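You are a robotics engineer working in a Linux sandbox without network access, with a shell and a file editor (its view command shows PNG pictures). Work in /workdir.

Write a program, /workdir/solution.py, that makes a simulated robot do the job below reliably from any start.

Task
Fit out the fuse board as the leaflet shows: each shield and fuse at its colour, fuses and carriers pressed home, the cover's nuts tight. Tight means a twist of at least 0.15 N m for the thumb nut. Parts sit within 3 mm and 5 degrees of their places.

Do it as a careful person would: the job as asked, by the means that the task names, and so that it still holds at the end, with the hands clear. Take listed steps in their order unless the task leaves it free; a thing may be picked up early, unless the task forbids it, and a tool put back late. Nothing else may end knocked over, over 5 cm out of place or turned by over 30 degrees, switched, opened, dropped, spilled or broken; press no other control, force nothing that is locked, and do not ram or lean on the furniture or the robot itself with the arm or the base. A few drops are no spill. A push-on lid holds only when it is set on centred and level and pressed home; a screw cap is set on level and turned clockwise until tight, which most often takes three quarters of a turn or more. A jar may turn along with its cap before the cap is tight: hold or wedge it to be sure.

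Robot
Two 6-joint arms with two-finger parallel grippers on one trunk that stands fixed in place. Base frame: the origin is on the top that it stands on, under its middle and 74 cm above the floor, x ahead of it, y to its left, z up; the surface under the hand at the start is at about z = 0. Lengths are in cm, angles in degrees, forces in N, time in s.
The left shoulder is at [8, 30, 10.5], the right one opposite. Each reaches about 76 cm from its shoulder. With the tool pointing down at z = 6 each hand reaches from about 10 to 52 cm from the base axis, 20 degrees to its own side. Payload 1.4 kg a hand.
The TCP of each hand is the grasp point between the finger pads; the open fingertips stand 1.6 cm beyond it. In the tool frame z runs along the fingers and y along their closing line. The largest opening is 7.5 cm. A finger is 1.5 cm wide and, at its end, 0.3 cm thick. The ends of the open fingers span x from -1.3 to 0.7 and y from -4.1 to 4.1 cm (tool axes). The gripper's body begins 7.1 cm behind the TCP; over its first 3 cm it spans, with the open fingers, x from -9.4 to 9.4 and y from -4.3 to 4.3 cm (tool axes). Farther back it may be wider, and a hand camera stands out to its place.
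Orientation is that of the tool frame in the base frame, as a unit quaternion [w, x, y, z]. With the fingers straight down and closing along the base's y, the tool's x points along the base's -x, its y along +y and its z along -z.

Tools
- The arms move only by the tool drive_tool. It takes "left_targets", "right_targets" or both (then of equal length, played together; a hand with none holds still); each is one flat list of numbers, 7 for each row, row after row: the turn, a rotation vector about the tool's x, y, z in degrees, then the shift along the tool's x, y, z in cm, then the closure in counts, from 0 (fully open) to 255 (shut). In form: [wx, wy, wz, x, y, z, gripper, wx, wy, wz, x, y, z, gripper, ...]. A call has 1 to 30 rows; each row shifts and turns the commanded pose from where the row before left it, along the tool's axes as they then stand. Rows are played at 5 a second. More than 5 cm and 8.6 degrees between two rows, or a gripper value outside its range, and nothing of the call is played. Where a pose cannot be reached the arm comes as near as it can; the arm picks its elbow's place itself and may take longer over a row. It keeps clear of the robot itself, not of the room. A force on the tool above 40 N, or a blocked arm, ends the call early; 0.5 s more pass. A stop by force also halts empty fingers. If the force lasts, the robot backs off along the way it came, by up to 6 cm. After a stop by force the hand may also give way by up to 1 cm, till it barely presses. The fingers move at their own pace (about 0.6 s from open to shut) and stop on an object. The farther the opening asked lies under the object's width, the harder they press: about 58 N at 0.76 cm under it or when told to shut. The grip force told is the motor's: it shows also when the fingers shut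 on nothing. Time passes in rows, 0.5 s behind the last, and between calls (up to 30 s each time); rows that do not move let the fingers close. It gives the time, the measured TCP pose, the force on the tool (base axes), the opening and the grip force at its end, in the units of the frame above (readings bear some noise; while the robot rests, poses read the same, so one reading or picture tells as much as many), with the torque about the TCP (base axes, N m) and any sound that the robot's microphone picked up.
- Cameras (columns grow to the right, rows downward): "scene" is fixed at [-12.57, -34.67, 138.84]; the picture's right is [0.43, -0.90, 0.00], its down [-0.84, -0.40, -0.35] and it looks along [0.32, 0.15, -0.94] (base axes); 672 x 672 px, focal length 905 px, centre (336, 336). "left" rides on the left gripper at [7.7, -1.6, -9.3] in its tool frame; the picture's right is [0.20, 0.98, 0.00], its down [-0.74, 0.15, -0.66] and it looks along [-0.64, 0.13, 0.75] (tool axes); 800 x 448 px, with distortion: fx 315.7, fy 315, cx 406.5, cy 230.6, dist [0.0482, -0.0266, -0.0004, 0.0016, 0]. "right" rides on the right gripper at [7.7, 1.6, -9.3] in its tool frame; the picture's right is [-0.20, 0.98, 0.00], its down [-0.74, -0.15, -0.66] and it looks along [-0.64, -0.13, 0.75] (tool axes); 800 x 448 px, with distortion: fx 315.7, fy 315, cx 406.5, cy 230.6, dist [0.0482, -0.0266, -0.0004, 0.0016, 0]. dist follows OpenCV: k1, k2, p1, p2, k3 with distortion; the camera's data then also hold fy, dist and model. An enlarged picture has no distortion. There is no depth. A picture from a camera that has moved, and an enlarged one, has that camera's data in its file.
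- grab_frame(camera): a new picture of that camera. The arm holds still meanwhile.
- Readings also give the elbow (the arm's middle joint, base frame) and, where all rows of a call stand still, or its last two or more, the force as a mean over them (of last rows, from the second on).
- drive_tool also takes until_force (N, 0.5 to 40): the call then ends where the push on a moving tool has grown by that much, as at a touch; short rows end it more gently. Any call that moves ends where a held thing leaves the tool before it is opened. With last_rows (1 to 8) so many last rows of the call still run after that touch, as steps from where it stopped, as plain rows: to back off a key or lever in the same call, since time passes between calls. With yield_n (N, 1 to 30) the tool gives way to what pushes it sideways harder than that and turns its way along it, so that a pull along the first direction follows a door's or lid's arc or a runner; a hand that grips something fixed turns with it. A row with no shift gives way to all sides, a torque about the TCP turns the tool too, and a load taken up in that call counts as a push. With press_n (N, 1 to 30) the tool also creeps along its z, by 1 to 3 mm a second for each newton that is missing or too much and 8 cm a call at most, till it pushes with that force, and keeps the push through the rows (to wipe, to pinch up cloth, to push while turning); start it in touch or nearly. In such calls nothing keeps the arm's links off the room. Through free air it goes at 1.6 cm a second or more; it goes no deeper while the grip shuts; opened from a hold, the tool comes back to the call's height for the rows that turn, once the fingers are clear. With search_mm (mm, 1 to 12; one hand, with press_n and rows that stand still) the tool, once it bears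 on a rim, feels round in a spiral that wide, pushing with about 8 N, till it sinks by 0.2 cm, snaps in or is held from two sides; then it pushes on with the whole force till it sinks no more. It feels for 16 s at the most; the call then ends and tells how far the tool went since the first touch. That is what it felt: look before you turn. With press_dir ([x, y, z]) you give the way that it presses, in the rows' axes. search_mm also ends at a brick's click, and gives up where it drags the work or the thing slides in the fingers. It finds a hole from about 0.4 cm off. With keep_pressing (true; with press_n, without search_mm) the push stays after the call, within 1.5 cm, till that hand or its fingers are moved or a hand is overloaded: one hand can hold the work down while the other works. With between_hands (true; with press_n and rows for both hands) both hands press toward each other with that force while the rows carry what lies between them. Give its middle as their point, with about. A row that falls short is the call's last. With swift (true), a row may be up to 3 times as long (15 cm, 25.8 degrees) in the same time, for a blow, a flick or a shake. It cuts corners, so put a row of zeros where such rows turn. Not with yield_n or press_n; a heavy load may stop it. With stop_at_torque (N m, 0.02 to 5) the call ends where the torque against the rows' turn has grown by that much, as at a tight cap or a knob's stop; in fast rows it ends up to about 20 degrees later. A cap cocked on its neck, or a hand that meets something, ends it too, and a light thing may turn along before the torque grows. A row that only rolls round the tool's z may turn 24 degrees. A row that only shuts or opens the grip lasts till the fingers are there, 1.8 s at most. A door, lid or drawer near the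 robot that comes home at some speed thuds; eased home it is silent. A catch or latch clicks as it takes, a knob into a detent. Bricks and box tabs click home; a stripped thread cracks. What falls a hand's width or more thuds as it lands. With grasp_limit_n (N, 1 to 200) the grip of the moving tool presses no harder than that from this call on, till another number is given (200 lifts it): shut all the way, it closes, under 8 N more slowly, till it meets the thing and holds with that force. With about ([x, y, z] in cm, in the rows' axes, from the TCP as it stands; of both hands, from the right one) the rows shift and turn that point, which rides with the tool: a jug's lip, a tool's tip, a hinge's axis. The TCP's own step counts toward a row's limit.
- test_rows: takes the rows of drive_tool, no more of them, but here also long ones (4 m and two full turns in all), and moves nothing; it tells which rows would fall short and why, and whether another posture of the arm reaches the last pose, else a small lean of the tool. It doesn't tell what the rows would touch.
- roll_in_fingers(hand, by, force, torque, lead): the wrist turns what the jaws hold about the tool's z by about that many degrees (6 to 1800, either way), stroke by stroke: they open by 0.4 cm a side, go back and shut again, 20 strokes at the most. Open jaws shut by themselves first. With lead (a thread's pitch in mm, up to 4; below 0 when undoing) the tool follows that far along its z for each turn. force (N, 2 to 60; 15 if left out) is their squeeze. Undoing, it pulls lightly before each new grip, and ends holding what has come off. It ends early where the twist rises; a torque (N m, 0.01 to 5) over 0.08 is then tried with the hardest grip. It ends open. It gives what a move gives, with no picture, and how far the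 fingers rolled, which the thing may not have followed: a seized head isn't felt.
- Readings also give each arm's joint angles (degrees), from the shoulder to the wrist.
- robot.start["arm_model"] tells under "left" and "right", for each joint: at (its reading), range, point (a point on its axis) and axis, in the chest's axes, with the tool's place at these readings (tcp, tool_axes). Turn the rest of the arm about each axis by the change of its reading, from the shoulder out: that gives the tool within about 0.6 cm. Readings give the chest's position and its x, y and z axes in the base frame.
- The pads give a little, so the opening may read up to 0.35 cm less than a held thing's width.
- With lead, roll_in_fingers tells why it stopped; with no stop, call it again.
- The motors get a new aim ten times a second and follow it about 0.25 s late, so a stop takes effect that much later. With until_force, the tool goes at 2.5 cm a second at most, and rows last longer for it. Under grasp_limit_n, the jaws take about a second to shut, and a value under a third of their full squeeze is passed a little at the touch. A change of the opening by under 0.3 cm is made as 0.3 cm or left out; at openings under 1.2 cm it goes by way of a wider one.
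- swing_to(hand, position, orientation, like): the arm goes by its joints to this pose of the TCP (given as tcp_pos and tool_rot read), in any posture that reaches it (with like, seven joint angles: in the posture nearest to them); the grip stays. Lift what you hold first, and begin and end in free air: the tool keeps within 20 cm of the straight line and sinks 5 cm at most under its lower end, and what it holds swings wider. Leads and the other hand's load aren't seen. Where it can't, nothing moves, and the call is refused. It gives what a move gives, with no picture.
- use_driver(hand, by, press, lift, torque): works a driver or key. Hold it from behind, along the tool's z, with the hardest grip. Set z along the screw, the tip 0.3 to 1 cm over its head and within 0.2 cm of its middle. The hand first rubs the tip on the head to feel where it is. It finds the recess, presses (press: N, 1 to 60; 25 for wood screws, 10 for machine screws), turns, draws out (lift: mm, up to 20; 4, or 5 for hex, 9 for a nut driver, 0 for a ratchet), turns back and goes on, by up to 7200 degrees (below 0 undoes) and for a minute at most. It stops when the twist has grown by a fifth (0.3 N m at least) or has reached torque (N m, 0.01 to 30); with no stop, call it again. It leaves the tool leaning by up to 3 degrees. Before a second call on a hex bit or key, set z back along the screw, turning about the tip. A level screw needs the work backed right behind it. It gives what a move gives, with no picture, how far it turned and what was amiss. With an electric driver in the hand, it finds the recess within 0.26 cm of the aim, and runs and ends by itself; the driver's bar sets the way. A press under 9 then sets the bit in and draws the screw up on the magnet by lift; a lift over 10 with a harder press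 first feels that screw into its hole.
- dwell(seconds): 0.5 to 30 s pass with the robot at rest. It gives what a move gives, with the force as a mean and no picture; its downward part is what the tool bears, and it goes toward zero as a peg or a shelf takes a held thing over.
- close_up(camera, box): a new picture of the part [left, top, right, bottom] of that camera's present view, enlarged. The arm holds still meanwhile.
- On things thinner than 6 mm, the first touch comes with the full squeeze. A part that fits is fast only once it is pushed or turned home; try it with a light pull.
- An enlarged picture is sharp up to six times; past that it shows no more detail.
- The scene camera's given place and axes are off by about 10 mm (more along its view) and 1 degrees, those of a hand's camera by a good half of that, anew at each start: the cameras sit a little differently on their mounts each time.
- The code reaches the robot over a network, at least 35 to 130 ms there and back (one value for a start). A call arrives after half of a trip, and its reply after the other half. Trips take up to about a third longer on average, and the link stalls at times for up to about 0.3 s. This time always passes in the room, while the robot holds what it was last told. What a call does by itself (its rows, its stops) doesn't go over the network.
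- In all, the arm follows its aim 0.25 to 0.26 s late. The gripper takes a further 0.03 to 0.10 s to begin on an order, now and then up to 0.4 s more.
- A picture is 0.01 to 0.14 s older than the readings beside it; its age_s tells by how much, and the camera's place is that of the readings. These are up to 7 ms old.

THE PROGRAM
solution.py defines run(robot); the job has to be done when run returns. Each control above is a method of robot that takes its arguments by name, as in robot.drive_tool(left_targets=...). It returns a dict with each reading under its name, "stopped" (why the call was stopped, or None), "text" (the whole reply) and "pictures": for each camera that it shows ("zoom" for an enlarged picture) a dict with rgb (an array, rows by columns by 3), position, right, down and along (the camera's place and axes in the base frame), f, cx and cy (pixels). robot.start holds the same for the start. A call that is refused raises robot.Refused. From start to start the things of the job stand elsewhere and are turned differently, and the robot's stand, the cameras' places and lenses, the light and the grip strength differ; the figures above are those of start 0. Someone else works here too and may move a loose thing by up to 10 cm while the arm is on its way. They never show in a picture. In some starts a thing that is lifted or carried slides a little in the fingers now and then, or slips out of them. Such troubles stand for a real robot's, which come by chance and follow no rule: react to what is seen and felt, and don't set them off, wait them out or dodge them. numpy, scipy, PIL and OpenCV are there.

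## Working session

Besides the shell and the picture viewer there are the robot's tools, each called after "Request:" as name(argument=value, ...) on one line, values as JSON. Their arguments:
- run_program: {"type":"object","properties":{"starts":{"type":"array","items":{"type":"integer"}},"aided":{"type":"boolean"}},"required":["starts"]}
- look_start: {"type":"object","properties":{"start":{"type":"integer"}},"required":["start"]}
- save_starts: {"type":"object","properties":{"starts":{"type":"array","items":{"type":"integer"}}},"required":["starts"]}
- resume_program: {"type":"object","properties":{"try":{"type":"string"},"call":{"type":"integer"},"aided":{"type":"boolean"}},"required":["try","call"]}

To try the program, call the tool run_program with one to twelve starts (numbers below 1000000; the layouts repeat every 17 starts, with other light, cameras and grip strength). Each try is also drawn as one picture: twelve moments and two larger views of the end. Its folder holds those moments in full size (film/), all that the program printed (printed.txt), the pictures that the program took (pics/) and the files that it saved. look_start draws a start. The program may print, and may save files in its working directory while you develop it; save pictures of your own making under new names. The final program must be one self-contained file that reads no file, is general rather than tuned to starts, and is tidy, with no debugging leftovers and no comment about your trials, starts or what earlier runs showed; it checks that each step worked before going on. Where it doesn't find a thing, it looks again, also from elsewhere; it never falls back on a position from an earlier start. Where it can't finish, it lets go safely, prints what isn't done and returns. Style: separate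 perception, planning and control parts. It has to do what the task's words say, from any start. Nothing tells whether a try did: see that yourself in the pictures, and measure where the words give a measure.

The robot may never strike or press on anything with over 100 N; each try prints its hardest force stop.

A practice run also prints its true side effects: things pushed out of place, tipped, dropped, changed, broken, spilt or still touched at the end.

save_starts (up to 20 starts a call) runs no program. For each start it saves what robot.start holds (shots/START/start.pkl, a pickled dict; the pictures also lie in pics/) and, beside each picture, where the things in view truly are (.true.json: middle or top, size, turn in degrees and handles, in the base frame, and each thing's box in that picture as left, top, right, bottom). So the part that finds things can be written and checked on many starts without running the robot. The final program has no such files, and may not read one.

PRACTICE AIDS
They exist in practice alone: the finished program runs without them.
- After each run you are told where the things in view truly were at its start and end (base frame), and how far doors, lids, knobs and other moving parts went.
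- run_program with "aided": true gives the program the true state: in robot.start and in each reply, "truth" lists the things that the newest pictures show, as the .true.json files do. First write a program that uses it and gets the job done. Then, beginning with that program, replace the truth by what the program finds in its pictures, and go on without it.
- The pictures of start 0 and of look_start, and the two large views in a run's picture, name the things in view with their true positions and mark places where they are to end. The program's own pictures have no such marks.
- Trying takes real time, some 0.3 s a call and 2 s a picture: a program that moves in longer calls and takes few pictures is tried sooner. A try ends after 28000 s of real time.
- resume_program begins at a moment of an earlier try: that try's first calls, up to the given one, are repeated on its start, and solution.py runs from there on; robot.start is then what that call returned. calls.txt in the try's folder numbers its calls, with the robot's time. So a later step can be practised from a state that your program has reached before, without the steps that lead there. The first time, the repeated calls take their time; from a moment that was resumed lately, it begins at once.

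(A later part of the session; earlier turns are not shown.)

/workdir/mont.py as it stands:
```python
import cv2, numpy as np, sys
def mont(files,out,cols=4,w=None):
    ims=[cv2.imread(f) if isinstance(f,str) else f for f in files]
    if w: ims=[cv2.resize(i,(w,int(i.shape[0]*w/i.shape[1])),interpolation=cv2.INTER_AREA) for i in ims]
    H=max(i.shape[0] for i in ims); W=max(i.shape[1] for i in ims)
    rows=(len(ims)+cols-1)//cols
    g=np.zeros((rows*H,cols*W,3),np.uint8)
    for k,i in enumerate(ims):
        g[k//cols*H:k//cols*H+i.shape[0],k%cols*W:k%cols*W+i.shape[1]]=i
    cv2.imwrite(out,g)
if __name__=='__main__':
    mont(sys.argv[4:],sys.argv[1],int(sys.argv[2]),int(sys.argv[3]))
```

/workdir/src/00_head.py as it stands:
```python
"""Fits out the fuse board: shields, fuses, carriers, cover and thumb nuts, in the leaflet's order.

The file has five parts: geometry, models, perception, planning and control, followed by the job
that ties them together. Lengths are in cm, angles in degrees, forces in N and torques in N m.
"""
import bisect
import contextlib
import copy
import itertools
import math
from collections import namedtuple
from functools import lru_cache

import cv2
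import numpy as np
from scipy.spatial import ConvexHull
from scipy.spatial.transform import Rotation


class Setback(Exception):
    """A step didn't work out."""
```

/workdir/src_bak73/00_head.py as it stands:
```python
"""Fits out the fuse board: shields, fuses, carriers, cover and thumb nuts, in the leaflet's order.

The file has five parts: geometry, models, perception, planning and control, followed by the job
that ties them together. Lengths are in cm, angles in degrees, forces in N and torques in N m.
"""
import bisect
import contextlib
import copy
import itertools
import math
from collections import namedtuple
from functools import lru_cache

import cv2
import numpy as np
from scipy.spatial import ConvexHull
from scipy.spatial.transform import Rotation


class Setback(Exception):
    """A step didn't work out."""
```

```bash
cd /workdir && cat src/40_planning.py
```

```text
# ======================================================================================
# Planning
# ======================================================================================

# A place on the board: the thing's pose when it is home, and how far above that it is lined up.
Seat = namedtuple("Seat", "name kind home entry")
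# The tool's pose in the thing's frame, the width between the pads, and how far askew the fingers come at it.
Grip = namedtuple("Grip", "pose width skew cost")
# An arm takes a thing with a grip and opening, and sets it down at a pose.
Move = namedtuple("Move", "arm grip opening goal cost")

TUCKED = np.array([0, -7.6, 89.4, 78.1, 90, 0])
PARKED = np.array([-80, -1.5, 97.5, 79, 90, 0])
TRAVEL_HEIGHT = 6.5
TRAVEL_ROOM = 1.8
LOOK_HEIGHT = 6.5
READY = 2.2
DIRECT_LIMIT = 9.0
FITTING_LEAN = {"shield": 45, "fuse": 10, "carrier": 25, "cover": 45, "nut": 0}
NEVER = math.inf


def swung(angle):
    """The parked posture, swung about the arm's foot; 0 is straight ahead and more is inward."""
    return np.r_[angle, PARKED[1:]]


def tucked(posture):
    """The posture with the hand high and near, at the same bearing and roll."""
    return np.r_[posture[0], TUCKED[1:5], posture[5]]


def lookout(arm, azimuth, radius, yaw):
    """A posture high over the table from which the hand's camera looks outward, turned by yaw."""
    place = arm.kin.foot + turn(Z * azimuth) @ X * radius + Z * 17
    return arm.kin.solve(frame(place, tool_turn(azimuth + yaw, -6)))


def seats():
    """The places on the board, in the order in which the leaflet fills them."""
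    slots = list(enumerate(COLOURS))
    return ([Seat(SHIELDS[k].name, SHIELDS[k], frame((slot_x(k), 0, BOARD_TOP + SHIELD_HALF[2])), 3.8) for k, _ in slots]
            + [Seat(kind.name, kind, frame((slot_x(k), 0, CLIP_FLOOR + kind.height)), mouth(kind) + 1.0)
               for k, kind in enumerate(FUSES)]
            + [Seat(colour + " carrier", CARRIER, frame((slot_x(k), 0, CARRIER_LEVEL)), 3.3) for k, colour in slots]
            + [Seat("cover", COVER, frame((0, 0, COVER_LEVEL)), 5.4)]
            + [Seat(side + " nut", NUT, frame((x, 0, NUT_LEVEL)), 1.9) for side, x in (("left", -STUD_X), ("right", STUD_X))])


def holds(kind):
    """Ways to take a thing: yaw of the closing line, width, the fingertips' level, and whether it suits the board."""
    across, along, height = kind.half
    if kind is NUT:
        return [(yaw, 2 * across, -0.5, True) for yaw in range(0, 180, 20)]
    if kind is COVER:
        return [(0, 1.1, 1.2, False), (90, 4.93, 1.2, True)]
    if kind.family == "fuse":
        over_tabs = [(0, 2 * along, 0.25, False)] if height > 0.5 else []
        return [(0, 2 * along, -0.05, True), (90, 2 * across, max(0.02 - height, -0.35), False)] + over_tabs
    level = 0.1 if kind is CARRIER else -0.35
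    return [(0, 2 * along, level, True), (90, 2 * across, level, False)]


def grip_pose(kind, rotation, level):
    """The tool's pose in a thing's frame at which the fingertips reach down to a level."""
    if kind.family == "fuse" and by_the_ends(rotation):    # its axis lies between the pads, toward their lower corners
        return frame(-rotation @ (np.clip(-rotation[2, 0], -0.4, 0.4), 0, FINGERTIP + level), rotation)
    lowest = (grid((-0.65, 0.71), [0], [FINGERTIP]) @ rotation.T)[:, 2].min()
    contact = 0 if kind.family == "fuse" else min(level + 0.6, (level + kind.half[2]) / 2)
    return frame(Z * contact + rotation[:, 2] * (level - lowest - contact) / rotation[2, 2], rotation)


@lru_cache(None)
def grips(kind, fitting):
    """Grips to fit a thing with, or merely to fetch it."""
    found, fuse = [], kind.family == "fuse"
    for yaw, width, level, suits in (hold for hold in holds(kind) if hold[3] or not fitting):
        waist = fuse and yaw == 90
        steepest = FITTING_LEAN[kind.family] if fitting else 85 if waist else 45
        rolls = (0, -12, 12, -24, 24) if waist else [0]
        skews = [0] if fitting or kind is NUT else (0, -10, 10, -20, 20)
        for flip, pitch, roll in itertools.product((0, 180), range(-steepest, steepest + 1, 5), rolls):
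            pose = grip_pose(kind, tool_turn(yaw + flip, 0, roll) @ turn(Y * pitch), level)
            found += [Grip(pose, width, skew, 0.08 * abs(roll) + 0.07 * abs(skew) + 0.5 * (not suits)) for skew in skews]
            if fuse and suits and not fitting and pitch == 0:    # with the fingers' front edges, beside something
                found.append(Grip(stepped(pose, (-0.55, 0, 0.1, 0, 0, 0)), width, 0, 1.0))
            if yaw == 90 and not suits and roll == 0 and abs(pitch) < 30:    # toward one end, beside something
                found += [Grip(shifted(pose, way * 0.5 * kind.half[1]), width, 0, 2.0) for way in (-Y, Y)]
    return found


def toppled_grips(thing):
    """Grips that lean so far over a toppled thing that the hand can turn it back by a quarter, or merely move it."""
    kind, rotation, found = thing.kind, thing.pose[:3, :3], []
    closings = {yaw: (turn(Z * yaw) @ Y, width) for yaw, width, _, _ in holds(kind)}
    for closing, width in [*closings.values(), (Z, 2 * kind.height)]:
        if abs(rotation[2] @ closing) < 0.1:
            for flip, pitch in itertools.product((-90, 90), range(-45, 46, 5)):
                tool = rotation.T @ tool_turn(bearing(rotation @ closing) + flip, pitch)
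                gain = slope(thing.pose) - (180 - slope(tool))
                place = Z * (0.2 if kind is NUT else 0) + tool[:, 2] * (0.45 - FINGERTIP)
                found.append(Grip(frame(place, tool), width, 0, 0.2 * (45 - gain) if gain > 29 else DIRECT_LIMIT))
    return found


def stances(thing, grip):
    """Poses on the table in which a held thing may be let go, the most nearly upright first."""
    if thing.toppled:
        axis, still = unit(np.cross(Z, grip[:3, 2])), 90 * round(slope(thing.pose) / 90) - 90
        rotations = [turn(axis * (still + angle)) for angle in (0, 5, 10, 15, 20, 25)] + [thing.pose[:3, :3]]
    else:
        tilt = Rotation.align_vectors(-Z, grip[:3, 2])[0].as_rotvec(degrees=True)
        rotations = [turn(tilt * share) for share in (0, 0.25, 0.5, 0.75, 1)]
    return [frame(Z * thing.kind.rise(rotation), rotation) for rotation in rotations]


def lean_cost(pose, most=50):
    lean = 180 - slope(pose)
    return 0.02 * lean + 0.0008 * lean ** 2 if lean < min(most, 50) else NEVER


def taking_pose(pose, grip):
    return stepped(pose, (0, 0, 0, 0, 0, grip.skew)) @ grip.pose


def nut_grip(place, yaw):
    """The tool's pose that has a nut at a place deep between the fingertips."""
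    rotation = tool_turn(yaw)
    return frame(place + rotation @ (0.15, 0, 0.45 - FINGERTIP), rotation)


def by_the_ends(grip):
    return abs(grip[1, 1]) > 0.7


def squared(kind, hold):
    """A thing's pose in the tool frame, once the flat pads have turned it square to them."""
    rotation = hold[:3, :3]
    if kind is NUT:
        axis = rotation[:, 2]
        square = unit(axis * (1, 0, 1))
    else:
        axis = rotation[:, np.abs(rotation[1]).argmax()]
        square = Y * np.sign(axis[1])
    return frame(hold[:3, 3], Rotation.align_vectors(square, axis)[0].as_matrix() @ rotation)


def levelled(kind, grip):
    """The tool's pose in a thing's frame; a round fuse's frame is rolled so that the tool stands over it."""
    if kind.family != "fuse":
        return grip
    if by_the_ends(grip):
        roll = math.degrees(math.atan2(grip[0, 2], -grip[2, 2]))
    else:
        roll = math.degrees(math.atan(grip[2, 1] / grip[0, 1]))
    return frame(rotation=turn(Y * roll)) @ grip


def turnings(kind, pose):
    """The poses in which a thing looks the same as in the given one."""
    return [stepped(pose, (0, 0, 0, 0, 0, yaw)) for yaw in range(0, 360, 10 if kind is NUT else 180)]


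@lru_cache(None)
def skin(kind):
    """Points on a thing's outside."""
    points = grid(*(np.linspace(-half, half, 2 + int(half / 0.5)) for half in kind.half))
    return points[(np.abs(points) > kind.half - 1e-6).any(1)]


class Planner:
    """Chooses arms, grips, places to set things down and ways through the air."""

    def __init__(self, world, arms):
        self.world, self.arms = world, arms
        self.avoided = []

    def hard_bodies(self):
        stands = [body for arm in self.arms for body in (arm.kin.plate(inset=1.5), arm.kin.column())]
        return self.world.fixtures() + POLE + stands

    def soft_bodies(self, but=None):
        """The foot plates and the loose things but one; the rest in detail if that one lies or leans on it."""
        bodies = [arm.kin.plate() for arm in self.arms]
        for thing in self.world.known():
            if thing.kind is REST and but is not None and clearance(but.place[None], thing.bodies()) < 2:
                bodies += REST.shape.bodies(thing.pose)
                for place in carry(thing.pose, CRADLES):
                    inside = but.kind.family == "fuse" and norm((place - but.place)[:2]) < 0.6
                    size, pose = (but.kind.half[:2], but.pose) if inside else ((0.68, 1.4), frame(place, thing.pose[:3, :3]))
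                    bodies += [solid.at(pose) for solid in cradle(*size)]
            elif thing is not but:
                bodies += thing.bodies()
        return bodies

    @staticmethod
    def reach_cost(arm, *poses):
        cost, joints = 0, None
        for pose in poses:
            joints = arm.kin.solve(pose, joints)
            margin = arm.kin.margin(joints)
            if margin < 4:
                return NEVER
            cost = max(cost, 0.012 * max(0, 16 - margin) ** 2)
        return cost

    @staticmethod
    def room_cost(arm, pose, openings, hard, soft):
        """How awkward it is for the hand to come down to a pose, and to be there at some openings."""
        fingers = carry(pose, np.vstack([finger_points(round(opening, 1)) for opening in openings]))
        body, fingers = carry(pose, arm.body), np.vstack([fingers, fingers[::3] + Z * 0.8, fingers[1::3] + Z * 1.8])
        room = min(body[:, 2].min() - 0.6, clearance(body, hard + soft) - 0.4, clearance(fingers, hard))
        if room < 0.15:
            return NEVER
        gap = clearance(fingers, soft, 1.0)
        return 2 * max(0, 1.2 - room) + 8 * max(0, 0.5 - gap) + 20 * max(0, -gap)

    def robot_near(self, points, distance):
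        return [body for body in POLE + [arm.kin.column() for arm in self.arms]
                if clearance(points, [body], distance + 1) < distance]

    def avoid(self, arm, pose, angle):
        """Rules out the tool's poses that are within an angle of one that didn't work."""
        self.avoided.append((arm, pose, angle))

    def permitted(self, arm, pose):
        """Whether the hand may come down to a pose, with some room to spare, for all that the robot is near."""
        if any(arm is other and close(pose, failed, 0.12 * angle, angle) for other, failed, angle in self.avoided):
            return False
        above, near = self.backed_off(arm, pose, LOOK_HEIGHT), self.robot_near(carry(pose, arm.points()), 8)
        if above is None or not near:
            return above is not None
        if not all(other.parked for other in self.arms if other is not arm):
            return False
        closer = [shifted(pose, unit((body.middle - pose[:3, 3]) * (1, 1, 0)) * 0.5 - Z * 0.3) for body in near]
        path = [above] + [arm.kin.solve(each) for each in [raised(pose, READY)] + closer]
        if all(posture is not None for posture in path) and arm.may_go(path):
            return True
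        self.avoid(arm, pose, 7)
        return False

    def takes(self, arm, thing, grip, hard, soft):
        """The cost of taking a thing with a grip, and the opening to come at it with."""
        pose = taking_pose(thing.pose, grip)
        cost = self.reach_cost(arm, pose, raised(pose, READY))
        if cost == NEVER:
            return NEVER, WIDEST
        needed = grip.width / math.cos(math.radians(grip.skew)) + 0.03 * abs(grip.skew)
        options = [(min(needed + play, WIDEST), extra) for play, extra in ((1.6, 0), (1.0, 0.4), (0.6, 1.2))]
        return min((cost + extra + self.room_cost(arm, pose, (opening, grip.width), hard, soft + hard), opening)
                   for opening, extra in options)

    def seating(self, arm, seat, grip, width, hard):
        """The cost of bringing a thing home that is held with the tool at grip, and its pose there."""
        options = []
        if seat.kind.family in ("shield", "fuse", "carrier") and not by_the_ends(grip):
            return NEVER, None
        for home in turnings(seat.kind, self.world.board @ seat.home):
            pose = home @ levelled(seat.kind, grip)
            strokes = [stepped(pose, (0, 0, 0, 0, 0, yaw)) for yaw in (-25, 25) if seat.kind is NUT]
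            cost = lean_cost(pose, FITTING_LEAN[seat.kind.family] + 12)
            cost += self.reach_cost(arm, pose, raised(pose, seat.entry + 0.3), *strokes)
            if cost < NEVER and seat.kind.family not in ("fuse", "nut"):
                cost += 0.3 * self.room_cost(arm, raised(pose, 0.8), [width + 0.6], hard, [])
            options.append((cost, home))
        return min(options, key=lambda option: option[0])

    def moves(self, thing, seat, limit):
        """Moves that take a thing straight to a seat or, without one, merely take it; the cheapest first."""
        hard, soft, waiting = self.hard_bodies(), self.soft_bodies(thing), []
        choice = toppled_grips(thing) if thing.toppled else grips(thing.kind, bool(seat))
        ranked = [(grip.cost + lean_cost(thing.pose @ grip.pose), grip) for grip in choice]
        for least, grip in sorted((pair for pair in ranked if pair[0] < limit), key=lambda pair: pair[0]):
            while waiting and waiting[0].cost <= least:
                yield waiting.pop(0)
            for arm in (arm for arm in self.arms if norm(thing.place - arm.kin.foot) < 70):
                cost, opening = self.takes(arm, thing, grip, hard, soft)
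                wanted = seat and least + cost < limit
                onward, home = self.seating(arm, seat, grip.pose, grip.width, hard) if wanted else (0, None)
                if least + cost + onward < limit:
                    bisect.insort(waiting, Move(arm, grip, opening, home, least + cost + onward), key=lambda move: move.cost)
        yield from waiting

    def choose(self, things, seat):
        """The thing to take next, and how: straight to its seat if that can be done, else to lay it elsewhere."""
        for goal, limit in ([(seat, DIRECT_LIMIT)] if seat else []) + [(None, 30)]:
            best = None
            for thing in (thing for thing in things if goal is None or thing.ready):
                doubt = 12 * max(0, 0.8 - thing.score)
                for move in self.moves(thing, goal, limit - doubt):
                    if self.permitted(move.arm, taking_pose(thing.pose, move.grip)):
                        best, limit = (thing, move), move.cost + doubt
                        break
            if best:
                return best
        self.avoided.clear()
        for thing in things:
            thing.score = min(thing.score, 0.2)
        raise Setback("no hand can take the %s" % things[0].kind.name)

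    def still_good(self, thing, move):
        """Whether a move is about as good as it was, now that more is known."""
        cost = self.takes(move.arm, thing, move.grip, self.hard_bodies(), self.soft_bodies(thing))[0]
        pose = taking_pose(thing.pose, move.grip)
        return cost + lean_cost(pose) < min(move.cost, 4) + 1 and self.permitted(move.arm, pose)

    def free_spots(self, thing):
        """Bare places on the table, the roomiest and handiest first."""
        bodies = self.hard_bodies() + self.soft_bodies()
        span = [other.place[1] for other in self.world.things if other.score > 0] + [-30, 30]
        spots = grid(np.arange(12, 47, 2.0), np.arange(min(span), max(span), 2.0), [0.4])
        room = np.min([body.depths(spots) for body in bodies], axis=0) - thing.kind.half[:2].max()
        robot = np.min([body.depths(spots) for body in self.robot_near(spots, 99)], axis=0)
        costs = 0.25 * np.maximum(0, 4 - room) ** 2 + 0.08 * np.maximum(0, 14 - robot) ** 2
        return spots[room > 0.8], costs[room > 0.8]

    def setting_down(self, arm, seat):
        """The best pose in which to lay the held thing on the table, as nearly upright as the hand can set it."""
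        grip = levelled(arm.held.kind, inverse(arm.hold))
        for stance in stances(arm.held, grip):
            if lean_cost(stance @ grip) < NEVER and carry(stance @ grip, arm.body)[:, 2].min() > 1.3:
                pose = self.laying(arm, stance, grip, seat)
                if pose is not None:
                    return pose
        self.avoided.clear()
        raise Setback("there is no place to lay the %s" % arm.held.kind.name)

    def laying(self, arm, stance, grip, seat):
        """The pose, if any, at the bare place from which the held thing can best be taken on to its seat."""
        thing = arm.held
        spots, costs = self.free_spots(thing)
        placer = min(self.arms, key=lambda each: norm(carry(self.world.board, seat.home[:3, 3]) - each.kin.foot))
        for each in (arm, placer):
            costs = costs + 0.012 * (np.linalg.norm(spots - each.kin.foot, axis=1) - 28) ** 2
        hard, soft, chosen = self.hard_bodies(), self.soft_bodies(thing), []
        least, best, any_pose = NEVER, None, None
        for spot, spot_cost in sorted(zip(spots, costs), key=lambda pair: pair[1]):
            if spot_cost > least - 1.5 or len(chosen) > (30 if best is None else 5):
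                break
            if all(norm(spot - other) > 3.5 for other in chosen):
                chosen.append(spot)
                options = []
                for yaw in range(0, 360, 20):
                    pose = upright((*spot[:2], 0), yaw) @ stance
                    cost = spot_cost + self.reach_cost(arm, pose @ grip, raised(pose @ grip, 3))
                    if cost < least:
                        options.append((cost + self.room_cost(arm, pose @ grip, [arm.opening + 0.8], hard, soft), pose))
                for cost, pose in sorted(options, key=lambda option: option[0]):
                    if cost < least and self.permitted(arm, pose @ grip):
                        any_pose = pose if any_pose is None else any_pose
                        laid = thing.moved_to(settled(thing.kind, pose))
                        onward = next(self.moves(laid, seat if laid.ready else None, min(DIRECT_LIMIT, least - cost)), None)
                        if onward:
                            least, best = cost + onward.cost, pose
        return any_pose if best is None else best

    def pressing(self, arm, top, yaw):
        """The tool's pose with the shut fingertips on a point, turned and leaning as far as studs and reach make it."""
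        aside = np.cross(Z, unit((arm.kin.foot - top) * (1, 1, 0)))
        for lean in (0, 7, 14, 21):
            rotations = [turn(aside * lean) @ tool_turn(yaw + angle) for angle in (0, 15, -15, 30, -30)]
            poses = [frame(top + rotation @ Z * -FINGERTIP, rotation) for rotation in rotations]
            poses = [pose for pose in poses if self.reach_cost(arm, pose, raised(pose, 1.5)) < NEVER]
            if poses:
                upper, fixtures = finger_points(0.0)[finger_points(0.0)[:, 2] < 0], self.world.fixtures()
                return max(poses, key=lambda pose: clearance(carry(raised(pose, -0.5), upper), fixtures, 0.55))
        raise Setback("the %s arm can't press there" % arm.side)

    @staticmethod
    def stroke(arm, nut):
        """The tool's poses at both ends of the longest handy clockwise turn of a nut from where the hand is."""
        yaw, room = bearing(arm.tool[:3, 1]) - 90, []
        for way in (1, -1):
            margins = (arm.kin.margin(arm.kin.solve(nut_grip(nut, yaw + way * angle))) for angle in range(5, 125, 5))
            room.append(5 * len(list(itertools.takewhile(lambda margin: margin > 4, margins))))
        back = min(room[0], max(60, 120 - room[1]))
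        return nut_grip(nut, yaw + back), nut_grip(nut, yaw - min(room[1], 120 - back))

    @staticmethod
    def backed_off(arm, pose, distance):
        """The posture that is a distance above a pose, and farther in or out where the arm needs that."""
        inward = (arm.kin.foot - pose[:3, 3]) * (1, 1, 0)
        pose = shifted(pose, -unit(inward) * distance * 0.3 * (norm(inward) < 18))
        inward = unit(inward)
        for lean, back in ((0, 0), (0, 0.4), (1, 0), (1, 0.4), (2, 0), (2, 0.4), (1, 0.9), (2, 0.9), (3, 0.9), (2, 1.5)):
            rotation = turn(np.cross(Z, inward) * lean * distance) @ pose[:3, :3]
            posture = arm.kin.solve(frame(pose[:3, 3] + (Z + inward * back) * distance, rotation))
            if arm.kin.margin(posture) > 4:
                return posture
        return None

    def ways_out(self, arm, posture):
        """Ever longer lists of postures that lead from a posture up into free air."""
        ways, pose = [[posture]], arm.kin.pose(posture)
        for distance in (2.5, 6, 11):
            higher = self.backed_off(arm, pose, distance)
            if higher is not None:
                ways.append(ways[-1] + [higher])
        return ways + [ways[-1] + [tucked(posture)]]

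    def route(self, arm, goal):
        """Postures that lead to a goal, well clear of everything except where it begins and ends."""
        points, bodies = arm.points(), self.hard_bodies() + self.soft_bodies()
        bodies += [body for other in self.arms if other is not arm for body in other.kin.links(other.posture) + other.blocks()]

        def measure(posture):
            pose = arm.kin.pose(posture)
            placed = carry(pose, points)
            return pose[:3, 3], placed[:, 2].min(), clearance(placed, bodies)

        ends = [measure(arm.posture), measure(goal)]

        @lru_cache(None)
        def shortfall(first, second):
            worst = 0
            for posture in np.linspace(first, second, 2 + int(np.abs(np.subtract(first, second)).max() / 2.5)):
                place, height, room = measure(posture)
                away = [(norm(place - end), end_height, end_room) for end, end_height, end_room in ends]
                worst = max(worst, min([TRAVEL_HEIGHT] + [low - 0.3 + 0.45 * way for way, low, _ in away]) - height,
                            min([TRAVEL_ROOM] + [tight - 0.35 + 0.12 * way for way, _, tight in away]) - room)
                if worst > 0.8:
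                    break
            return worst

        paths = [out + back[::-1] for out in self.ways_out(arm, arm.posture) for back in self.ways_out(arm, goal)]
        for allowed in (0, 0.2, 0.4, 0.8):
            for path in sorted(paths, key=len):
                if all(shortfall(tuple(first), tuple(second)) <= allowed for first, second in zip(path, path[1:])):
                    return path[1:]
        raise Setback("no clear way for the %s arm" % arm.side)
```

```bash
cd /workdir && ls runs/073_start142/dbg | grep -E "^(12[0-6]|13[89]|14[0-3])" | tr '\n' ' '; awk -F'[][]' '$2>=1212 && $2<=1250' runs/073_start142/log.txt | cut -c1-250; sed -n '1225,1252p' runs/073_start142/calls.txt | cut -c1-200; cat src/50_control.py
```

```text
1217_90_board.jpg 1217_91_board.jpg 1218_92_held.jpg 1223_93_board.jpg 1223_94_board.jpg 1224_95_held.jpg 1229_96_board.jpg 1229_97_board.jpg 1230_98_held.jpg 1255_00_board.jpg 1255_99_board.jpg 1256_01_seated.jpg 1260_02_board.jpg 1260_03_board.jpg 1261_04_seated.jpg 1265_05_board.jpg 1265_06_board.jpg 1266_07_seated.jpg 1384_39_board.jpg 1384_40_board.jpg 1385_41_held.jpg 1390_42_board.jpg 1390_43_board.jpg 1391_44_held.jpg 1396_45_board.jpg 1396_46_board.jpg 1397_47_held.jpg 1402_48_board.jpg 1402_49_board.jpg 1403_50_held.jpg 1424_51_board.jpg 1424_52_board.jpg 1425_53_seated.jpg 1429_54_board.jpg 1429_55_board.jpg 1430_56_seated.jpg 1434_57_board.jpg 1434_58_board.jpg 1435_59_seated.jpg [1214]    shut  z 10.80 F [ 0.82  1.12 -0.23] w 2.18
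[1217]    board r 0.87 [ 32.16 -10.3   -0.15] slope 1.1 yaw -90.8 off [-0.1   0.03 -0.15  0.84 -0.61  0.16] B [ 32.14 -10.39 -90.95]
[1218]    held r 0.91 [32.03 -4.89 11.29] slope 0.3 yaw 19.2 grip [   0.05   -0.27    1.36   -0.03    0.2  -120.17] w 2.18
[1223]    board r 0.90 [ 32.17 -10.46   0.2 ] slope 0.1 yaw -90.9 off [ 0.08  0.02  0.19  0.08 -0.04  0.01] B [ 32.14 -10.39 -90.96]
[1224]    held r 0.82 [32.35 -2.27 11.46] slope 0.6 yaw 19.4 grip [   0.05   -0.27    1.36    0.06    0.04 -120.17] w 2.18
[1229]    board r 0.90 [ 32.13 -10.44   0.2 ] slope 0.1 yaw -90.9 off [ 0.06 -0.01  0.19  0.05 -0.03  0.05] B [ 32.14 -10.39 -90.96]
[1230]    held r 0.83 [32.4  -2.36 11.89] slope 0.1 yaw 18.9 grip [   0.05   -0.27    1.36    0.06    0.04 -120.17] w 2.18
[1235]    lower 0.33 z 12.08 F [0.5 0.7 1.5] w 2.18
[1242]    shut  z 11.50 F [ 0.44  0.15 -0.39] w 1.92
[1249]    shut  z 11.63 F [-0.79 -1.21 -0.54] w 1.64
1225 1345.7 s drive_tool
1226 1346.7 s drive_tool
1227 1347.7 s drive_tool
1228 1347.8 s close_up
1229 1347.9 s close_up
1230 1348.1 s close_up
1231 1349.2 s drive_tool
1232 1350.2 s drive_tool
1233 1351.4 s drive_tool
1234 1352.6 s drive_tool
1235 1353.6 s drive_tool
1236 1354.8 s drive_tool
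1237 1355.8 s drive_tool
1238 1356.9 s drive_tool
1239 1358.7 s drive_tool
1240 1359.5 s swing_to
1241 1360.5 s drive_tool
1242 1361.7 s drive_tool
1243 1365.5 s drive_tool
1244 1366.7 s drive_tool
1245 1370.6 s drive_tool
1246 1371.4 s swing_to
1247 1372.4 s drive_tool
1248 1373.4 s drive_tool
1249 1374.7 s drive_tool
1250 1375.9 s drive_tool
1251 1376.7 s swing_to
1252 1377.7 s drive_tool

# ======================================================================================
# Control
# ======================================================================================

class Arm:
    """Moves one arm in true coordinates, making up for its joints' errors, friction and softness."""

    def __init__(self, robot, side, calibration):
        self.robot, self.side, self.calibration = robot, side, calibration
        self.kin = Kinematics(robot.start, side)
        self.usual_lag = {way: np.array([0.2, 0.45, 0.5, 0.45, 0.25, 0.35]) for way in (-1, 1)}
        self.lag = copy.deepcopy(self.usual_lag)
        self.heading = np.zeros(6)
        self.closure = 0
        self.read(robot.start)
        self.take_hold(None, None)
        self.nominal_mount = inverse(self.kin.pose(self.joints)) @ camera_pose(robot.start["pictures"][side])
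        self.mount, self.body = self.nominal_mount, body_points(self.nominal_mount[:3, 3])
        self.aim, self.push, self.in_step = self.joints, np.zeros(6), False

    def read(self, reply):
        """Takes the joint angles from a reply, sharpened by the pose that it tells."""
        joints = np.array(reply[self.side + "_joint angles"])[JOINTS]
        pose, jacobian = self.kin.jacobian(joints)
        told = Rotation.from_quat(np.roll(reply[self.side + "_tool_rot"], -1)).as_matrix()
        error = np.r_[reply[self.side + "_tcp_pos"] - pose[:3, 3], turn_of(told @ pose[:3, :3].T)]
        weighted = jacobian.T / np.repeat([0.008, 0.04], 3) ** 2
        self.joints = joints + np.linalg.solve(weighted @ jacobian + np.eye(6) / 0.03 ** 2, weighted @ error)
        self.opening = reply[self.side + "_grip_width"]
        self.force = np.array(reply.get(self.side + "_mean force", reply[self.side + "_ft_force"]))
        self.twist = reply[self.side + "_wrist_torque"][2]

    def bend(self, joints, heading):
        return self.calibration.bend(self.side, self.kin, joints, heading)

    @property
    def posture(self):
        return self.joints + self.bend(self.joints, self.heading)

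    @property
    def tool(self):
        return self.kin.pose(self.posture)

    @property
    def parked(self):
        return np.abs(self.posture - PARKED).max() < 10

    def rows(self, aims, pace, angle=8.0):
        """drive_tool's rows through some joint aims, at most pace cm and angle degrees apart."""
        rows = []
        for first, second in zip([self.aim + self.push] + aims, aims):
            for count in itertools.count(1 + int(np.abs(second - first).max() / angle)):
                poses = [self.kin.pose(joints) for joints in np.linspace(first, second, count + 1)]
                steps = [step_between(*pair) for pair in zip(poses, poses[1:])]
                if all(norm(step[:3]) <= pace and norm(step[3:]) <= angle for step in steps):
                    break
            rows += [[*step[3:].tolist(), *step[:3].tolist(), self.closure] for step in steps]
        return rows

    def targets(self, rows):
        return {self.side + "_targets": [value for row in rows for value in row]}

    def may_go(self, path):
        """Whether the robot's guard against meeting itself would let the arm come down through some postures."""
        aims = [tucked(self.aim), tucked(path[0])] + [posture - self.bend(posture, np.zeros(6)) for posture in path]
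        try:
            return "fall short" not in self.robot.test_rows(**self.targets(self.rows(aims, 25, 50)))["text"]
        except self.robot.Refused:
            return False

    def drive(self, aims, pace=3.5, rest=1, **options):
        """Plays joint aims and then rests for some rows."""
        rows = self.rows(aims, pace) + [[0] * 6 + [self.closure]] * rest
        for first in range(0, len(rows), 30):
            try:
                reply = self.robot.drive_tool(**self.targets(rows[first:first + 30]), **options)
            except self.robot.Refused as refusal:
                self.in_step = False
                raise Setback("the %s arm was refused: %s" % (self.side, refusal)) from None
            self.read(reply)
            if reply["stopped"] or "out of reach" in reply["text"]:
                self.aim, self.push, self.in_step = self.joints, np.zeros(6), False
                raise Setback("the %s arm stopped: %s" % (self.side, reply["stopped"] or "out of reach"))

    def get_in_step(self):
        """Gives the arm an absolute aim where it stands, so that its aim is known again."""
        pose = self.kin.pose(self.joints)
        orientation = np.roll(Rotation.from_matrix(pose[:3, :3]).as_quat(), 1)
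        try:
            reply = self.robot.swing_to(hand=self.side, position=pose[:3, 3].tolist(), orientation=orientation.tolist(),
                                        like=np.insert(self.joints, 2, 0).tolist())
        except self.robot.Refused:
            return
        self.aim, self.push, self.in_step = self.joints, np.zeros(6), not reply["stopped"]
        self.read(reply)

    def manages(self, move, *arguments):
        """Makes a move that the robot may well stop. Tells whether it ran to its end."""
        try:
            move(*arguments)
            return True
        except Setback:
            self.get_in_step()
            return False

    def follow(self, path, pace=3.5, rest=1, **options):
        """Goes through true postures. Each joint that has to move is led by as much as it trails."""
        aims, aim, last, heading = [], self.aim, self.posture, self.heading
        for posture in path:
            moving = np.abs(posture - last) > 0.035
            heading = np.where(moving, np.sign(posture - last), heading)
            lead = np.where(heading > 0, self.lag[1], -self.lag[-1])
            aim = np.where(moving, posture - self.bend(posture, heading) + lead, aim)
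            aim = np.clip(aim, self.kin.limits[:, 0] + 0.3, self.kin.limits[:, 1] - 0.3)
            last = np.where(moving, posture, last)
            aims.append(aim)
        self.heading = heading
        self.drive(aims, pace, rest, **options)
        self.aim, self.push = aim, np.zeros(6)
        if np.abs(aim - self.joints).max() > 6:
            self.aim, self.in_step = self.joints, False
            raise Setback("the %s arm didn't get where it was sent" % self.side)

    def line(self, pose, spacing):
        start, posture, path = self.tool, self.posture, []
        step = step_between(start, pose)
        count = max(1, math.ceil(max(norm(step[:3]) / spacing, norm(step[3:]) / 6)))
        for share in np.arange(1, count + 1) / count:
            posture = self.kin.solve(stepped(start, step * share), posture)
            if posture is None or np.abs(posture - np.clip(posture, *self.kin.limits.T)).max() > 3:
                raise Setback("the %s arm can't reach along a line" % self.side)
            path.append(posture)
        return path

    def glide(self, pose, pace=1.0, rest=1):
        """Goes straight to a pose, pace cm in a row."""
        self.follow(self.line(pose, pace), max(3 * pace, 1.5), rest)

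    def learn_lag(self, before):
        """Notes how far the joints that were last led in free air came to rest behind their aims."""
        for joint in np.flatnonzero(np.abs(self.aim - before) > 1e-6):
            way = int(self.heading[joint])
            trail = np.clip(way * (self.aim[joint] - self.joints[joint]), -0.3, 1.4)
            for lag, gain in ((self.lag[way], 0.6), (self.usual_lag[way], 0.04)):
                lag[joint] += gain * (trail - lag[joint])

    def traverse(self, route):
        """Goes a long way through free air, to where the joints will trail differently."""
        self.get_in_step()
        self.lag, before = copy.deepcopy(self.usual_lag), self.aim
        for posture in route:
            self.follow([posture], 2.5 if self.held else 3.5)
        self.learn_lag(before)

    def settle(self, pose, tolerance=0.05, tries=3):
        """Creeps onto a nearby pose in free air."""
        for _ in range(tries):
            if close(self.tool, pose, tolerance, 15 * tolerance):
                return
            before = self.aim
            self.glide(pose)
            self.learn_lag(before)

    def rise(self, height):
        """Goes straight up by a height, or by as much of it as the arm reaches."""
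        for share in (1, 0.6, 0.3):
            pose = raised(self.tool, height * share)
            if self.kin.margin(self.kin.solve(pose, self.posture)) > 0.5:
                return self.glide(pose, 0.7)

    def lower(self, pose, stride=0.35, give=0.38):
        """Sinks straight to a pose, unless something holds the tool up. Tells how far above the pose it stays."""
        height = self.tool[2, 3] - pose[2, 3]
        for level in np.linspace(height, 0, 2 + int(abs(height) / stride))[1:]:
            self.glide(raised(pose, level), 0.4)
            before, height = height, self.tool[2, 3] - pose[2, 3]
            if height - level > give + 0.3 * (self.force[2] < 1.5) and before - height < 0.4 * stride:
                break
        return height

    def press(self, force, steps=5):
        """Leans on what the tool touches with a force (base axes), by bending the joints' springs."""
        jacobian = self.kin.jacobian(self.joints)[1][:3]
        push = np.degrees(jacobian.T @ force / 100) / STIFFNESS
        self.drive([self.aim + self.push + (push - self.push) * (k + 1) / steps for k in range(steps)], 3.5, 2)
        self.push = push

    def push_down(self, force):
        """Presses down till about that force is felt, however far the thing gives, and lets up again."""
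        asked = force
        for _ in range(3):
            if not self.manages(self.press, -Z * asked) or self.force[2] > force - 2.5:
                break
            asked += min(force - self.force[2], 9)
        self.manages(self.press, -Z * (2 + asked - force) * self.push.any())

    def open_to(self, width):
        self.closure = float(np.clip(255 * (1 - width / WIDEST), 0, 255))
        self.manages(self.drive, [], 3.5, 2)

    def shut(self, squeeze):
        """Shuts the fingers. The joints' springs are eased, or the first touch would set the arm sliding."""
        self.closure, eased = 255, self.joints + (self.usual_lag[1] - self.usual_lag[-1]) / 2
        self.drive([eased], rest=2, grasp_limit_n=squeeze)
        self.aim, self.push = eased, np.zeros(6)

    def shut_at(self, pose, squeeze, slack):
        """Shuts the fingers at a pose, anew where they end more than slack too high. Gives the pose they began at."""
        opening = self.opening
        for again in (False, True, True):
            if again:
                self.open_to(opening)
            self.settle(pose, 0.07)
            tool = self.tool
            self.shut(squeeze)
            if self.tool[2, 3] - pose[2, 3] < slack:
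                break
        return tool

    def take_hold(self, thing, hold, askew=False):
        """Notes what the fingers have shut on, its pose in the tool frame, and whether it is jammed askew."""
        self.held, self.hold, self.askew = thing, hold, askew
        self.width, self.droop, self.tries = self.opening, None, 0
        if thing:
            thing.held = True

    def blocks(self):
        tool = self.tool
        return [solid.at(tool) for solid in hand_solids(round(self.opening, 2))]

    def load(self, margin=0.0):
        """The bodies of what the hand holds, or a box with a margin round it."""
        if not self.held:
            return []
        kind = self.held.kind
        solids = [Solid.box(-kind.half - margin, kind.half + margin)] if margin else kind.solids
        return [solid.at(self.tool @ self.hold) for solid in solids]

    def points(self):
        """Points on the hand and on what it holds, in the tool frame."""
        load = [carry(self.hold, skin(self.held.kind))] if self.held else []
        return np.vstack([self.body, finger_points(round(self.opening, 1))] + load)

    def look(self, zoom=1.0, at=None):
        """A view from the hand's camera, enlarged round a point."""
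        lens = self.robot.start["pictures"][self.side]
        size, centre = np.array(lens["rgb"].shape[1::-1]), np.array([lens["cx"], lens["cy"]])
        if at is not None:
            ray = carry(inverse(self.tool @ self.mount), at)
            centre = centre + lens["f"] * ray[:2] / max(ray[2], 1)
        half = size / 2 / zoom
        centre = np.clip(centre, half, size - half)
        picture = self.robot.close_up(camera=self.side, box=np.r_[centre - half, centre + half].tolist())["pictures"]["zoom"]
        view = View(picture["rgb"], picture["f"], (picture["cx"], picture["cy"]), camera_pose(picture))
        self.update(view)
        return view

    def update(self, *views):
        """Puts views that were taken at the present posture where the calibration now has them."""
        for view in views:
            view.pose, view.blocks = self.tool @ self.mount, self.blocks()

    def learn(self, views, seen, height=None):
        learnt = self.calibration.learn(self.side, self.kin, self.joints, self.heading, seen, height)
        self.update(*views)
        return learnt
```

```bash
cd /workdir && python3 mont.py v/a.png 3 520 $(ls runs/073_start142/dbg/* | grep -E "/(1218_92|1224_95|1230_98|1385_41|1391_44|1403_50)") && grep -n "THREAD\|NUT_LEVEL\|STUD" src/22_things.py src/00_head.py | head -20; sed -n '/def held/,/def seated/p' src/38_scout.py
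```

```text
src/22_things.py:10:STUD_X = 8.3
src/22_things.py:12:STUD_TOP = 10.14
src/22_things.py:16:NUT_LEVEL = 9.82
src/22_things.py:17:THREAD = 0.48    # how far a nut is screwed down from where its thread takes
src/22_things.py:52:    for x in (-STUD_X, STUD_X):
src/22_things.py:55:        shape.rod((x, 0, PILLAR_TOP), (x, 0, STUD_TOP - 0.1), 0.25, 6, ANY)
src/22_things.py:104:        shape.rim(np.array([sign * STUD_X, 0, 0.8]), Z, 0.34, 12, TINTS["dark"], style=PAINT, weight=0.5)
    def held(self, arm):
        """Measures how the thing in the hand sits, also where it has slid. Tells whether it is still held."""
        kind, tool = arm.held.kind, arm.tool
        hold = arm.hold if arm.askew else squared(kind, arm.hold)
        if not 0.55 * arm.width < arm.opening < arm.width + 0.8:
            return False
        guess, ends = tool @ hold, kind.family == "fuse"
        if arm.held.toppled or ends and not by_the_ends(hold):    # the fingers hide it
            return True
        view = arm.look(zoom_for(arm, guess[:3, 3], 2 * kind.half.max() + 1.5), guess[:3, 3])
        spread = SQUARE if ends or kind is NUT else IN_HAND
        found = max((fit([view], kind.shape, pose, spread, reach) for pose in (guess, tool @ arm.hold)[:1 if ends else 2]
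                     for reach in (0.12, 0.3)), key=lambda each: each.score)
        for angles, margin in (([0], 0.08), ((-16, -8, 8, 16), 0.1), ((-45, -35, -25, 25, 35, 45), 0.2))[:1 if ends else 3]:
            if found.score < 0.78:
                poses = [tool @ frame(hold[:3, 3], turn(Y * angle) @ hold[:3, :3]) for angle in angles]
                other = locate([view], kind.shape, poses, 1.6, spread, (), len(poses), 0.08, tool[:3, 1])
                shown, usual = (len(view.contour(kind.shape, pose).index) for pose in (other.pose, guess))
                found = other if other.score * ramp(shown, 0, 0.75 * usual + 1) > max(found.score, 0.5) + margin else found
        if found.score > 0.5:
            across = unit(np.cross(guess[:3, 3] - view.eye, tool[:3, 1]))
            if arm.droop is None or abs(across @ (found.pose[:3, 3] - guess[:3, 3])) < 0.2:
                arm.droop = np.clip(found.pose[2, 3] - guess[2, 3], -kind.depth_doubt, kind.depth_doubt)
            arm.hold = inverse(tool) @ found.pose
            self.deepen(arm, arm.droop)
        return True

    @staticmethod
    def deepen(arm, drop):
        """Takes the held thing to hang lower than it seemed, on the same line of sight."""
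        pose = arm.tool @ arm.hold
        sight = pose[:3, 3] - (arm.tool @ arm.mount)[:3, 3]
        arm.hold = inverse(arm.tool) @ shifted(pose, sight * drop / max(-sight[2], 3))

    def seated(self, arm, thing, home):
```

View /workdir/v/a.png

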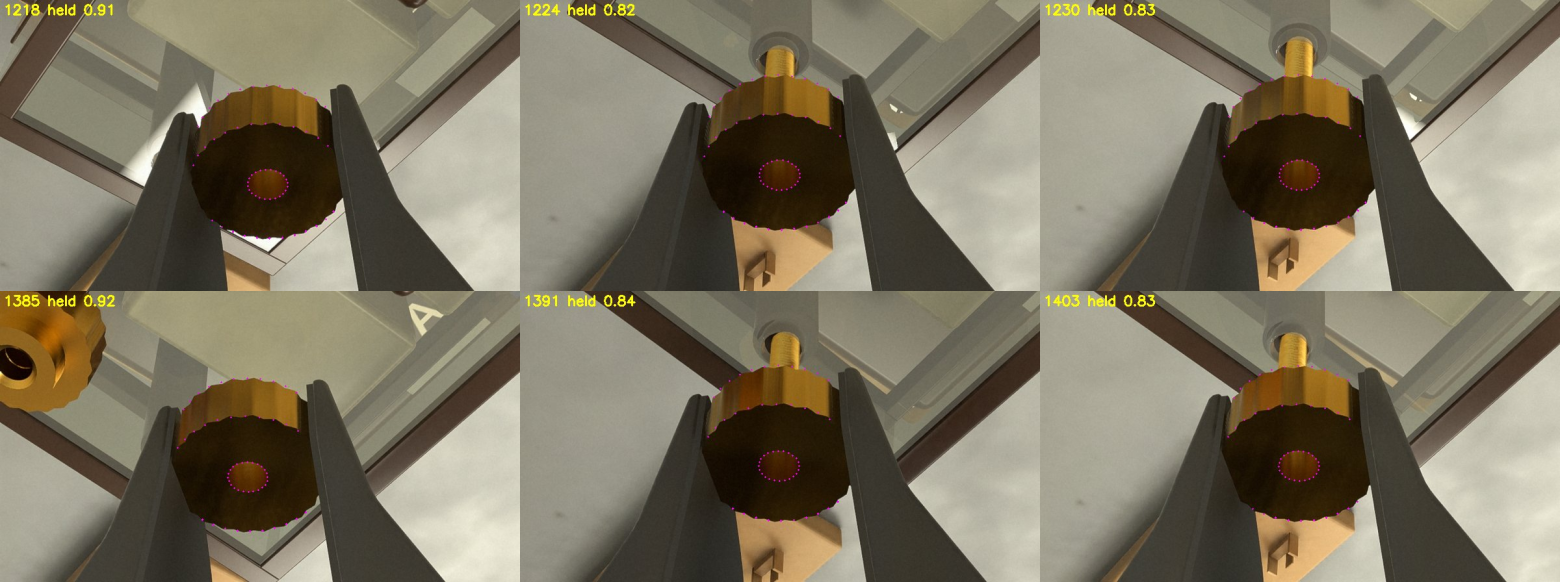

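```bash
cd /workdir && python3 mont.py v/a.png 2 800 $(ls runs/073_start142/dbg/* | grep -E "/(1217_9|1229_9|1402_4)") && sed -n '1,/def held/p' src/38_scout.py; awk -F'[][]' '$2>=1170 && $2<=1215' runs/073_start142/log.txt | grep board | cut -c1-250;  awk -F'[][]' '$2>=1345 && $2<=1415' runs/073_start142/log.txt | grep board | cut -c1-250
```

```text
IN_HAND = spread_of(0.4, 0.4, 0.4, 6, 6, 6)
LEVEL = spread_of(0.4, 0.4, 0.4, 0.02, 0.02, 5)
SQUARE = spread_of(0.4, 0.4, 0.4, 0.02, 0.02, 0.02)


def zoom_for(arm, place, size):
    """The enlargement at which something size cm across fills most of the hand camera's picture."""
    return float(np.clip(1.1 * norm(place - (arm.tool @ arm.mount)[:3, 3]) / size, 1, 4.5))


class Scout:
    """Takes the pictures, and keeps the world and the calibration in line with them."""

    def __init__(self, robot, world, arms):
        self.robot, self.world, self.arms = robot, world, arms
        self.scene_pose = camera_pose(robot.start["pictures"]["scene"])

    def overview(self):
        """A sharp picture from the scene camera."""
        whole = self.robot.grab_frame(camera="scene")["pictures"]["scene"]
        part = whole["rgb"].shape[0] // 3
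        view = stitch(whole, [[self.robot.close_up(camera="scene", box=[x, y, x + part, y + part])["pictures"]["zoom"]
                               for x in range(0, 3 * part, part)] for y in range(0, 3 * part, part)])
        view.pose = self.scene_pose
        view.blocks = MAST + [body for arm in self.arms
                              for body in [arm.kin.plate(), arm.kin.column()] + arm.kin.links(arm.posture) + arm.blocks()]
        return view

    def align(self, views, seen):
        """Corrects the scene camera's pose by the board, which its views show at seen."""
        board = self.world.board
        found = fit(views, BOARD.shape, board, camera_doubt(self.scene_pose, board, 1.5), 0.3, start=seen)
        self.scene_pose = board @ inverse(found.pose) @ self.scene_pose
        for view in views:
            view.pose = self.scene_pose

    def fingers(self, arm):
        """Measures how the hand's camera sits, by the fingers at three openings."""
        shots = []
        for width, zoom in ((WIDEST, 1.0), (4.5, 1.6), (2.0, 2.5)):
            arm.open_to(width)
            shots.append((arm.look(zoom, carry(arm.tool, -Z)), round(arm.opening, 2)))
        mount, score = find_mount(shots, arm.nominal_mount)
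        if score > 0.6:
            arm.mount = mount
        return score > 0.6

    @staticmethod
    def learn(arm, views, found, height=None):
        """Lets the calibration learn from a fit, and gives the fit's pose as it then stands."""
        relative = inverse(views[0].pose) @ found.pose
        arm.learn(views, found, height)
        return views[0].pose @ relative

    def board(self, arm, spot=None, doubt=1.0, enough=0.5, blocks=()):
        """The board's pose as the arm sees it from where it is, the sharpest round a spot on the board."""
        guess = self.world.board
        views = [arm.look(zoom_for(arm, guess[:3, 3], 26), guess[:3, 3])]
        if spot is not None:
            place = carry(guess, spot)
            views.append(arm.look(zoom_for(arm, place, 9), place))
        found = find_board(views, guess, doubt, self.world.fitted_bodies() + arm.load() + list(blocks))
        if found.score < enough:
            raise Setback("the board doesn't show where it should")
        return self.learn(arm, views, found)

    def thing(self, arm, thing, radius, anew=False):
        """Measures a loose thing within radius of its known place, anew if it may lie otherwise. Tells if it is there."""
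        kind, search, bearer = thing.kind, SEARCHES[thing.kind.family], self.world.bearer(thing)
        if bearer:
            self.thing(arm, bearer, radius)
        view = arm.look(zoom_for(arm, thing.place, 2 * (kind.half.max() + radius)), thing.place)
        fuse, level, grain = kind.family == "fuse", thing.place[2] - kind.rise(thing.pose), min(search.grain, 0.12)
        blocks = self.world.shapes(thing) if fuse and slope(thing.pose) > kind.flat else self.world.fixtures()
        if thing.toppled:
            found = locate([view], kind.toppled_shape, [thing.pose], radius, ANY_TURN, blocks, 1, grain)
            found = vetted(view, kind, found, blocks)
        else:
            poses = [stepped(thing.pose, (0, 0, 0, 0, 0, yaw)) for yaw in ((0,) if kind is NUT else (0, -6, 6))]
            found = spot_kind(view, kind, poses, radius, blocks, 3, grain)
        if found.score < 0.8:
            spread = ANY_SLOPE if fuse else ROUGHLY_FLAT
            others = [fit([view], kind.shape, thing.pose, spread, reach, blocks) for reach in (0.15, 0.4)]
            others = [vetted(view, kind, other, blocks) for other in others]
            others += [identify(view, kind, found.pose[:3, 3], thing.place[2] - kind.height, blocks)] if fuse else []
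            found = best_of([found] + others)
        upset = kind in self.world.upset
        if anew and kind.falls and (upset and not thing.toppled or (upset or kind is CARRIER) and found.score < 0.8):
            found = best_of([found, identify(view, kind, thing.place, level, blocks, upset=True)])
        if found.score < search.enough + 0.04:
            return False
        flat = slope(straightened(kind, found.pose)) < kind.flat
        if flat and fuse:
            found = fit([view], kind.shape, upright(found.pose[:3, 3], bearing(found.pose[:3, 1]) - 90), LEVEL, 0.1, blocks)
        elif flat and abs(found.pose[2, 3] - kind.height) < 0.9:
            found = found._replace(pose=self.learn(arm, [view], found, kind.height))
        thing.take(self.world.grounded(kind, found, view, kind.depth_doubt + 0.3 * fuse + 0.8 * toppled(kind, found.pose)))
        return True

    def beside_board(self, arm, thing):
        """Looks at the board if a thing lies so near it that the room between them matters."""
        if clearance(thing.place[None], BOARD.shape.bodies(self.world.board), 20) < thing.kind.half.max() + 2:
            with contextlib.suppress(Setback):
                self.board(arm, carry(inverse(self.world.board), thing.place), enough=0.7)

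    def surroundings(self, arm, place, radius):
        """Looks for loose things within radius of a place."""
        view = arm.look(zoom_for(arm, place, 1.6 * radius), place)
        view.blocks += arm.load(margin=0.8)
        self.world.observe(view, place, radius)

    def board_top(self, arm):
        """Looks for loose things that lie on the board."""
        with contextlib.suppress(Setback):
            self.board(arm)
        for cover in self.world.loose(COVER):
            if cover.score <= 0.2:
                view = arm.look(1.0)
                found = spot_fallen_cover(view, cover.pose, self.world.fixtures())
                if found.score * ramp(view.share(COVER.shape, found.pose, self.world.fixtures()), 0.2, 0.5) > 0.55:
                    return cover.take(found)
        for place in carry(self.world.board, [(x, 0, BOARD_TOP) for x in (-5, 5)]):
            view = arm.look(zoom_for(arm, place, 15), place)
            for level in (BOARD_TOP, 6.6, 8.8):
                self.world.observe(view, place, 8, level)

    def everything(self, arm):
        """Looks for loose things in all that the hand's camera shows, quarter by quarter."""
        for across, down in itertools.product((-0.6, 0.6), (-0.35, 0.35)):
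            view = arm.look(1.7, carry(arm.tool @ arm.mount, np.array([across, down, 1]) * 20))
            self.world.observe(view, view.eye, 40)

    def held(self, arm):
[1176]    board r 0.94 [ 32.29 -10.39   0.18] slope 0.1 yaw -90.8 off [ 0.03  0.07  0.14 -0.08 -0.05  0.15] B [ 32.13 -10.4  -90.96]
[1182]    board r 0.91 [ 32.24 -10.21  -0.3 ] slope 0.9 yaw -90.9 off [-0.2   0.08 -0.3   0.61 -0.66  0.05] B [ 32.13 -10.4  -90.96]
[1188]    board r 0.89 [ 32.19 -10.48   0.13] slope 0.1 yaw -91.0 off [ 0.08  0.03  0.12 -0.14  0.01 -0.05] B [ 32.13 -10.39 -90.96]
[1194]    board r 0.93 [ 32.19 -10.23  -0.32] slope 1.0 yaw -91.0 off [-0.19  0.05 -0.31  0.54 -0.78 -0.01] B [ 32.14 -10.39 -90.96]
[1347]    board r 0.86 [ 32.12 -10.39   0.11] slope 0.2 yaw -90.8 off [ 0.03 -0.01  0.11 -0.12 -0.13  0.07] B [ 32.14 -10.37 -90.94]
[1352]    board r 0.84 [ 32.18 -10.12  -0.37] slope 1.0 yaw -91.0 off [-0.26  0.04 -0.37  0.68 -0.69 -0.06] B [ 32.14 -10.37 -90.94]
[1358]    board r 0.81 [ 32.15 -10.43   0.11] slope 0.1 yaw -91.1 off [ 0.05  0.    0.1  -0.15 -0.03 -0.09] B [ 32.14 -10.37 -90.94]
[1364]    board r 0.87 [ 32.25 -10.11  -0.41] slope 0.9 yaw -91.0 off [-0.27  0.09 -0.42  0.73 -0.45 -0.02] B [ 32.14 -10.37 -90.93]
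[1384]    board r 0.77 [ 32.14 -10.24  -0.36] slope 2.3 yaw -90.8 off [-0.14  0.03 -0.35  2.17 -0.75  0.15] B [ 32.14 -10.37 -90.94]
[1390]    board r 0.78 [ 32.13 -10.34  -0.  ] slope 0.1 yaw -91.1 off [-0.03 -0.02 -0.01 -0.06  0.03 -0.2 ] B [ 32.14 -10.37 -90.94]
[1396]    board r 0.73 [ 32.13 -10.44   0.17] slope 0.1 yaw -90.9 off [ 0.07 -0.01  0.16  0.1  -0.06  0.01] B [ 32.14 -10.37 -90.94]
[1402]    board r 0.74 [ 32.13 -10.4    0.1 ] slope 0.2 yaw -90.9 off [ 0.03 -0.01  0.1   0.17 -0.1   0.02] B [ 32.14 -10.37 -90.94]
```

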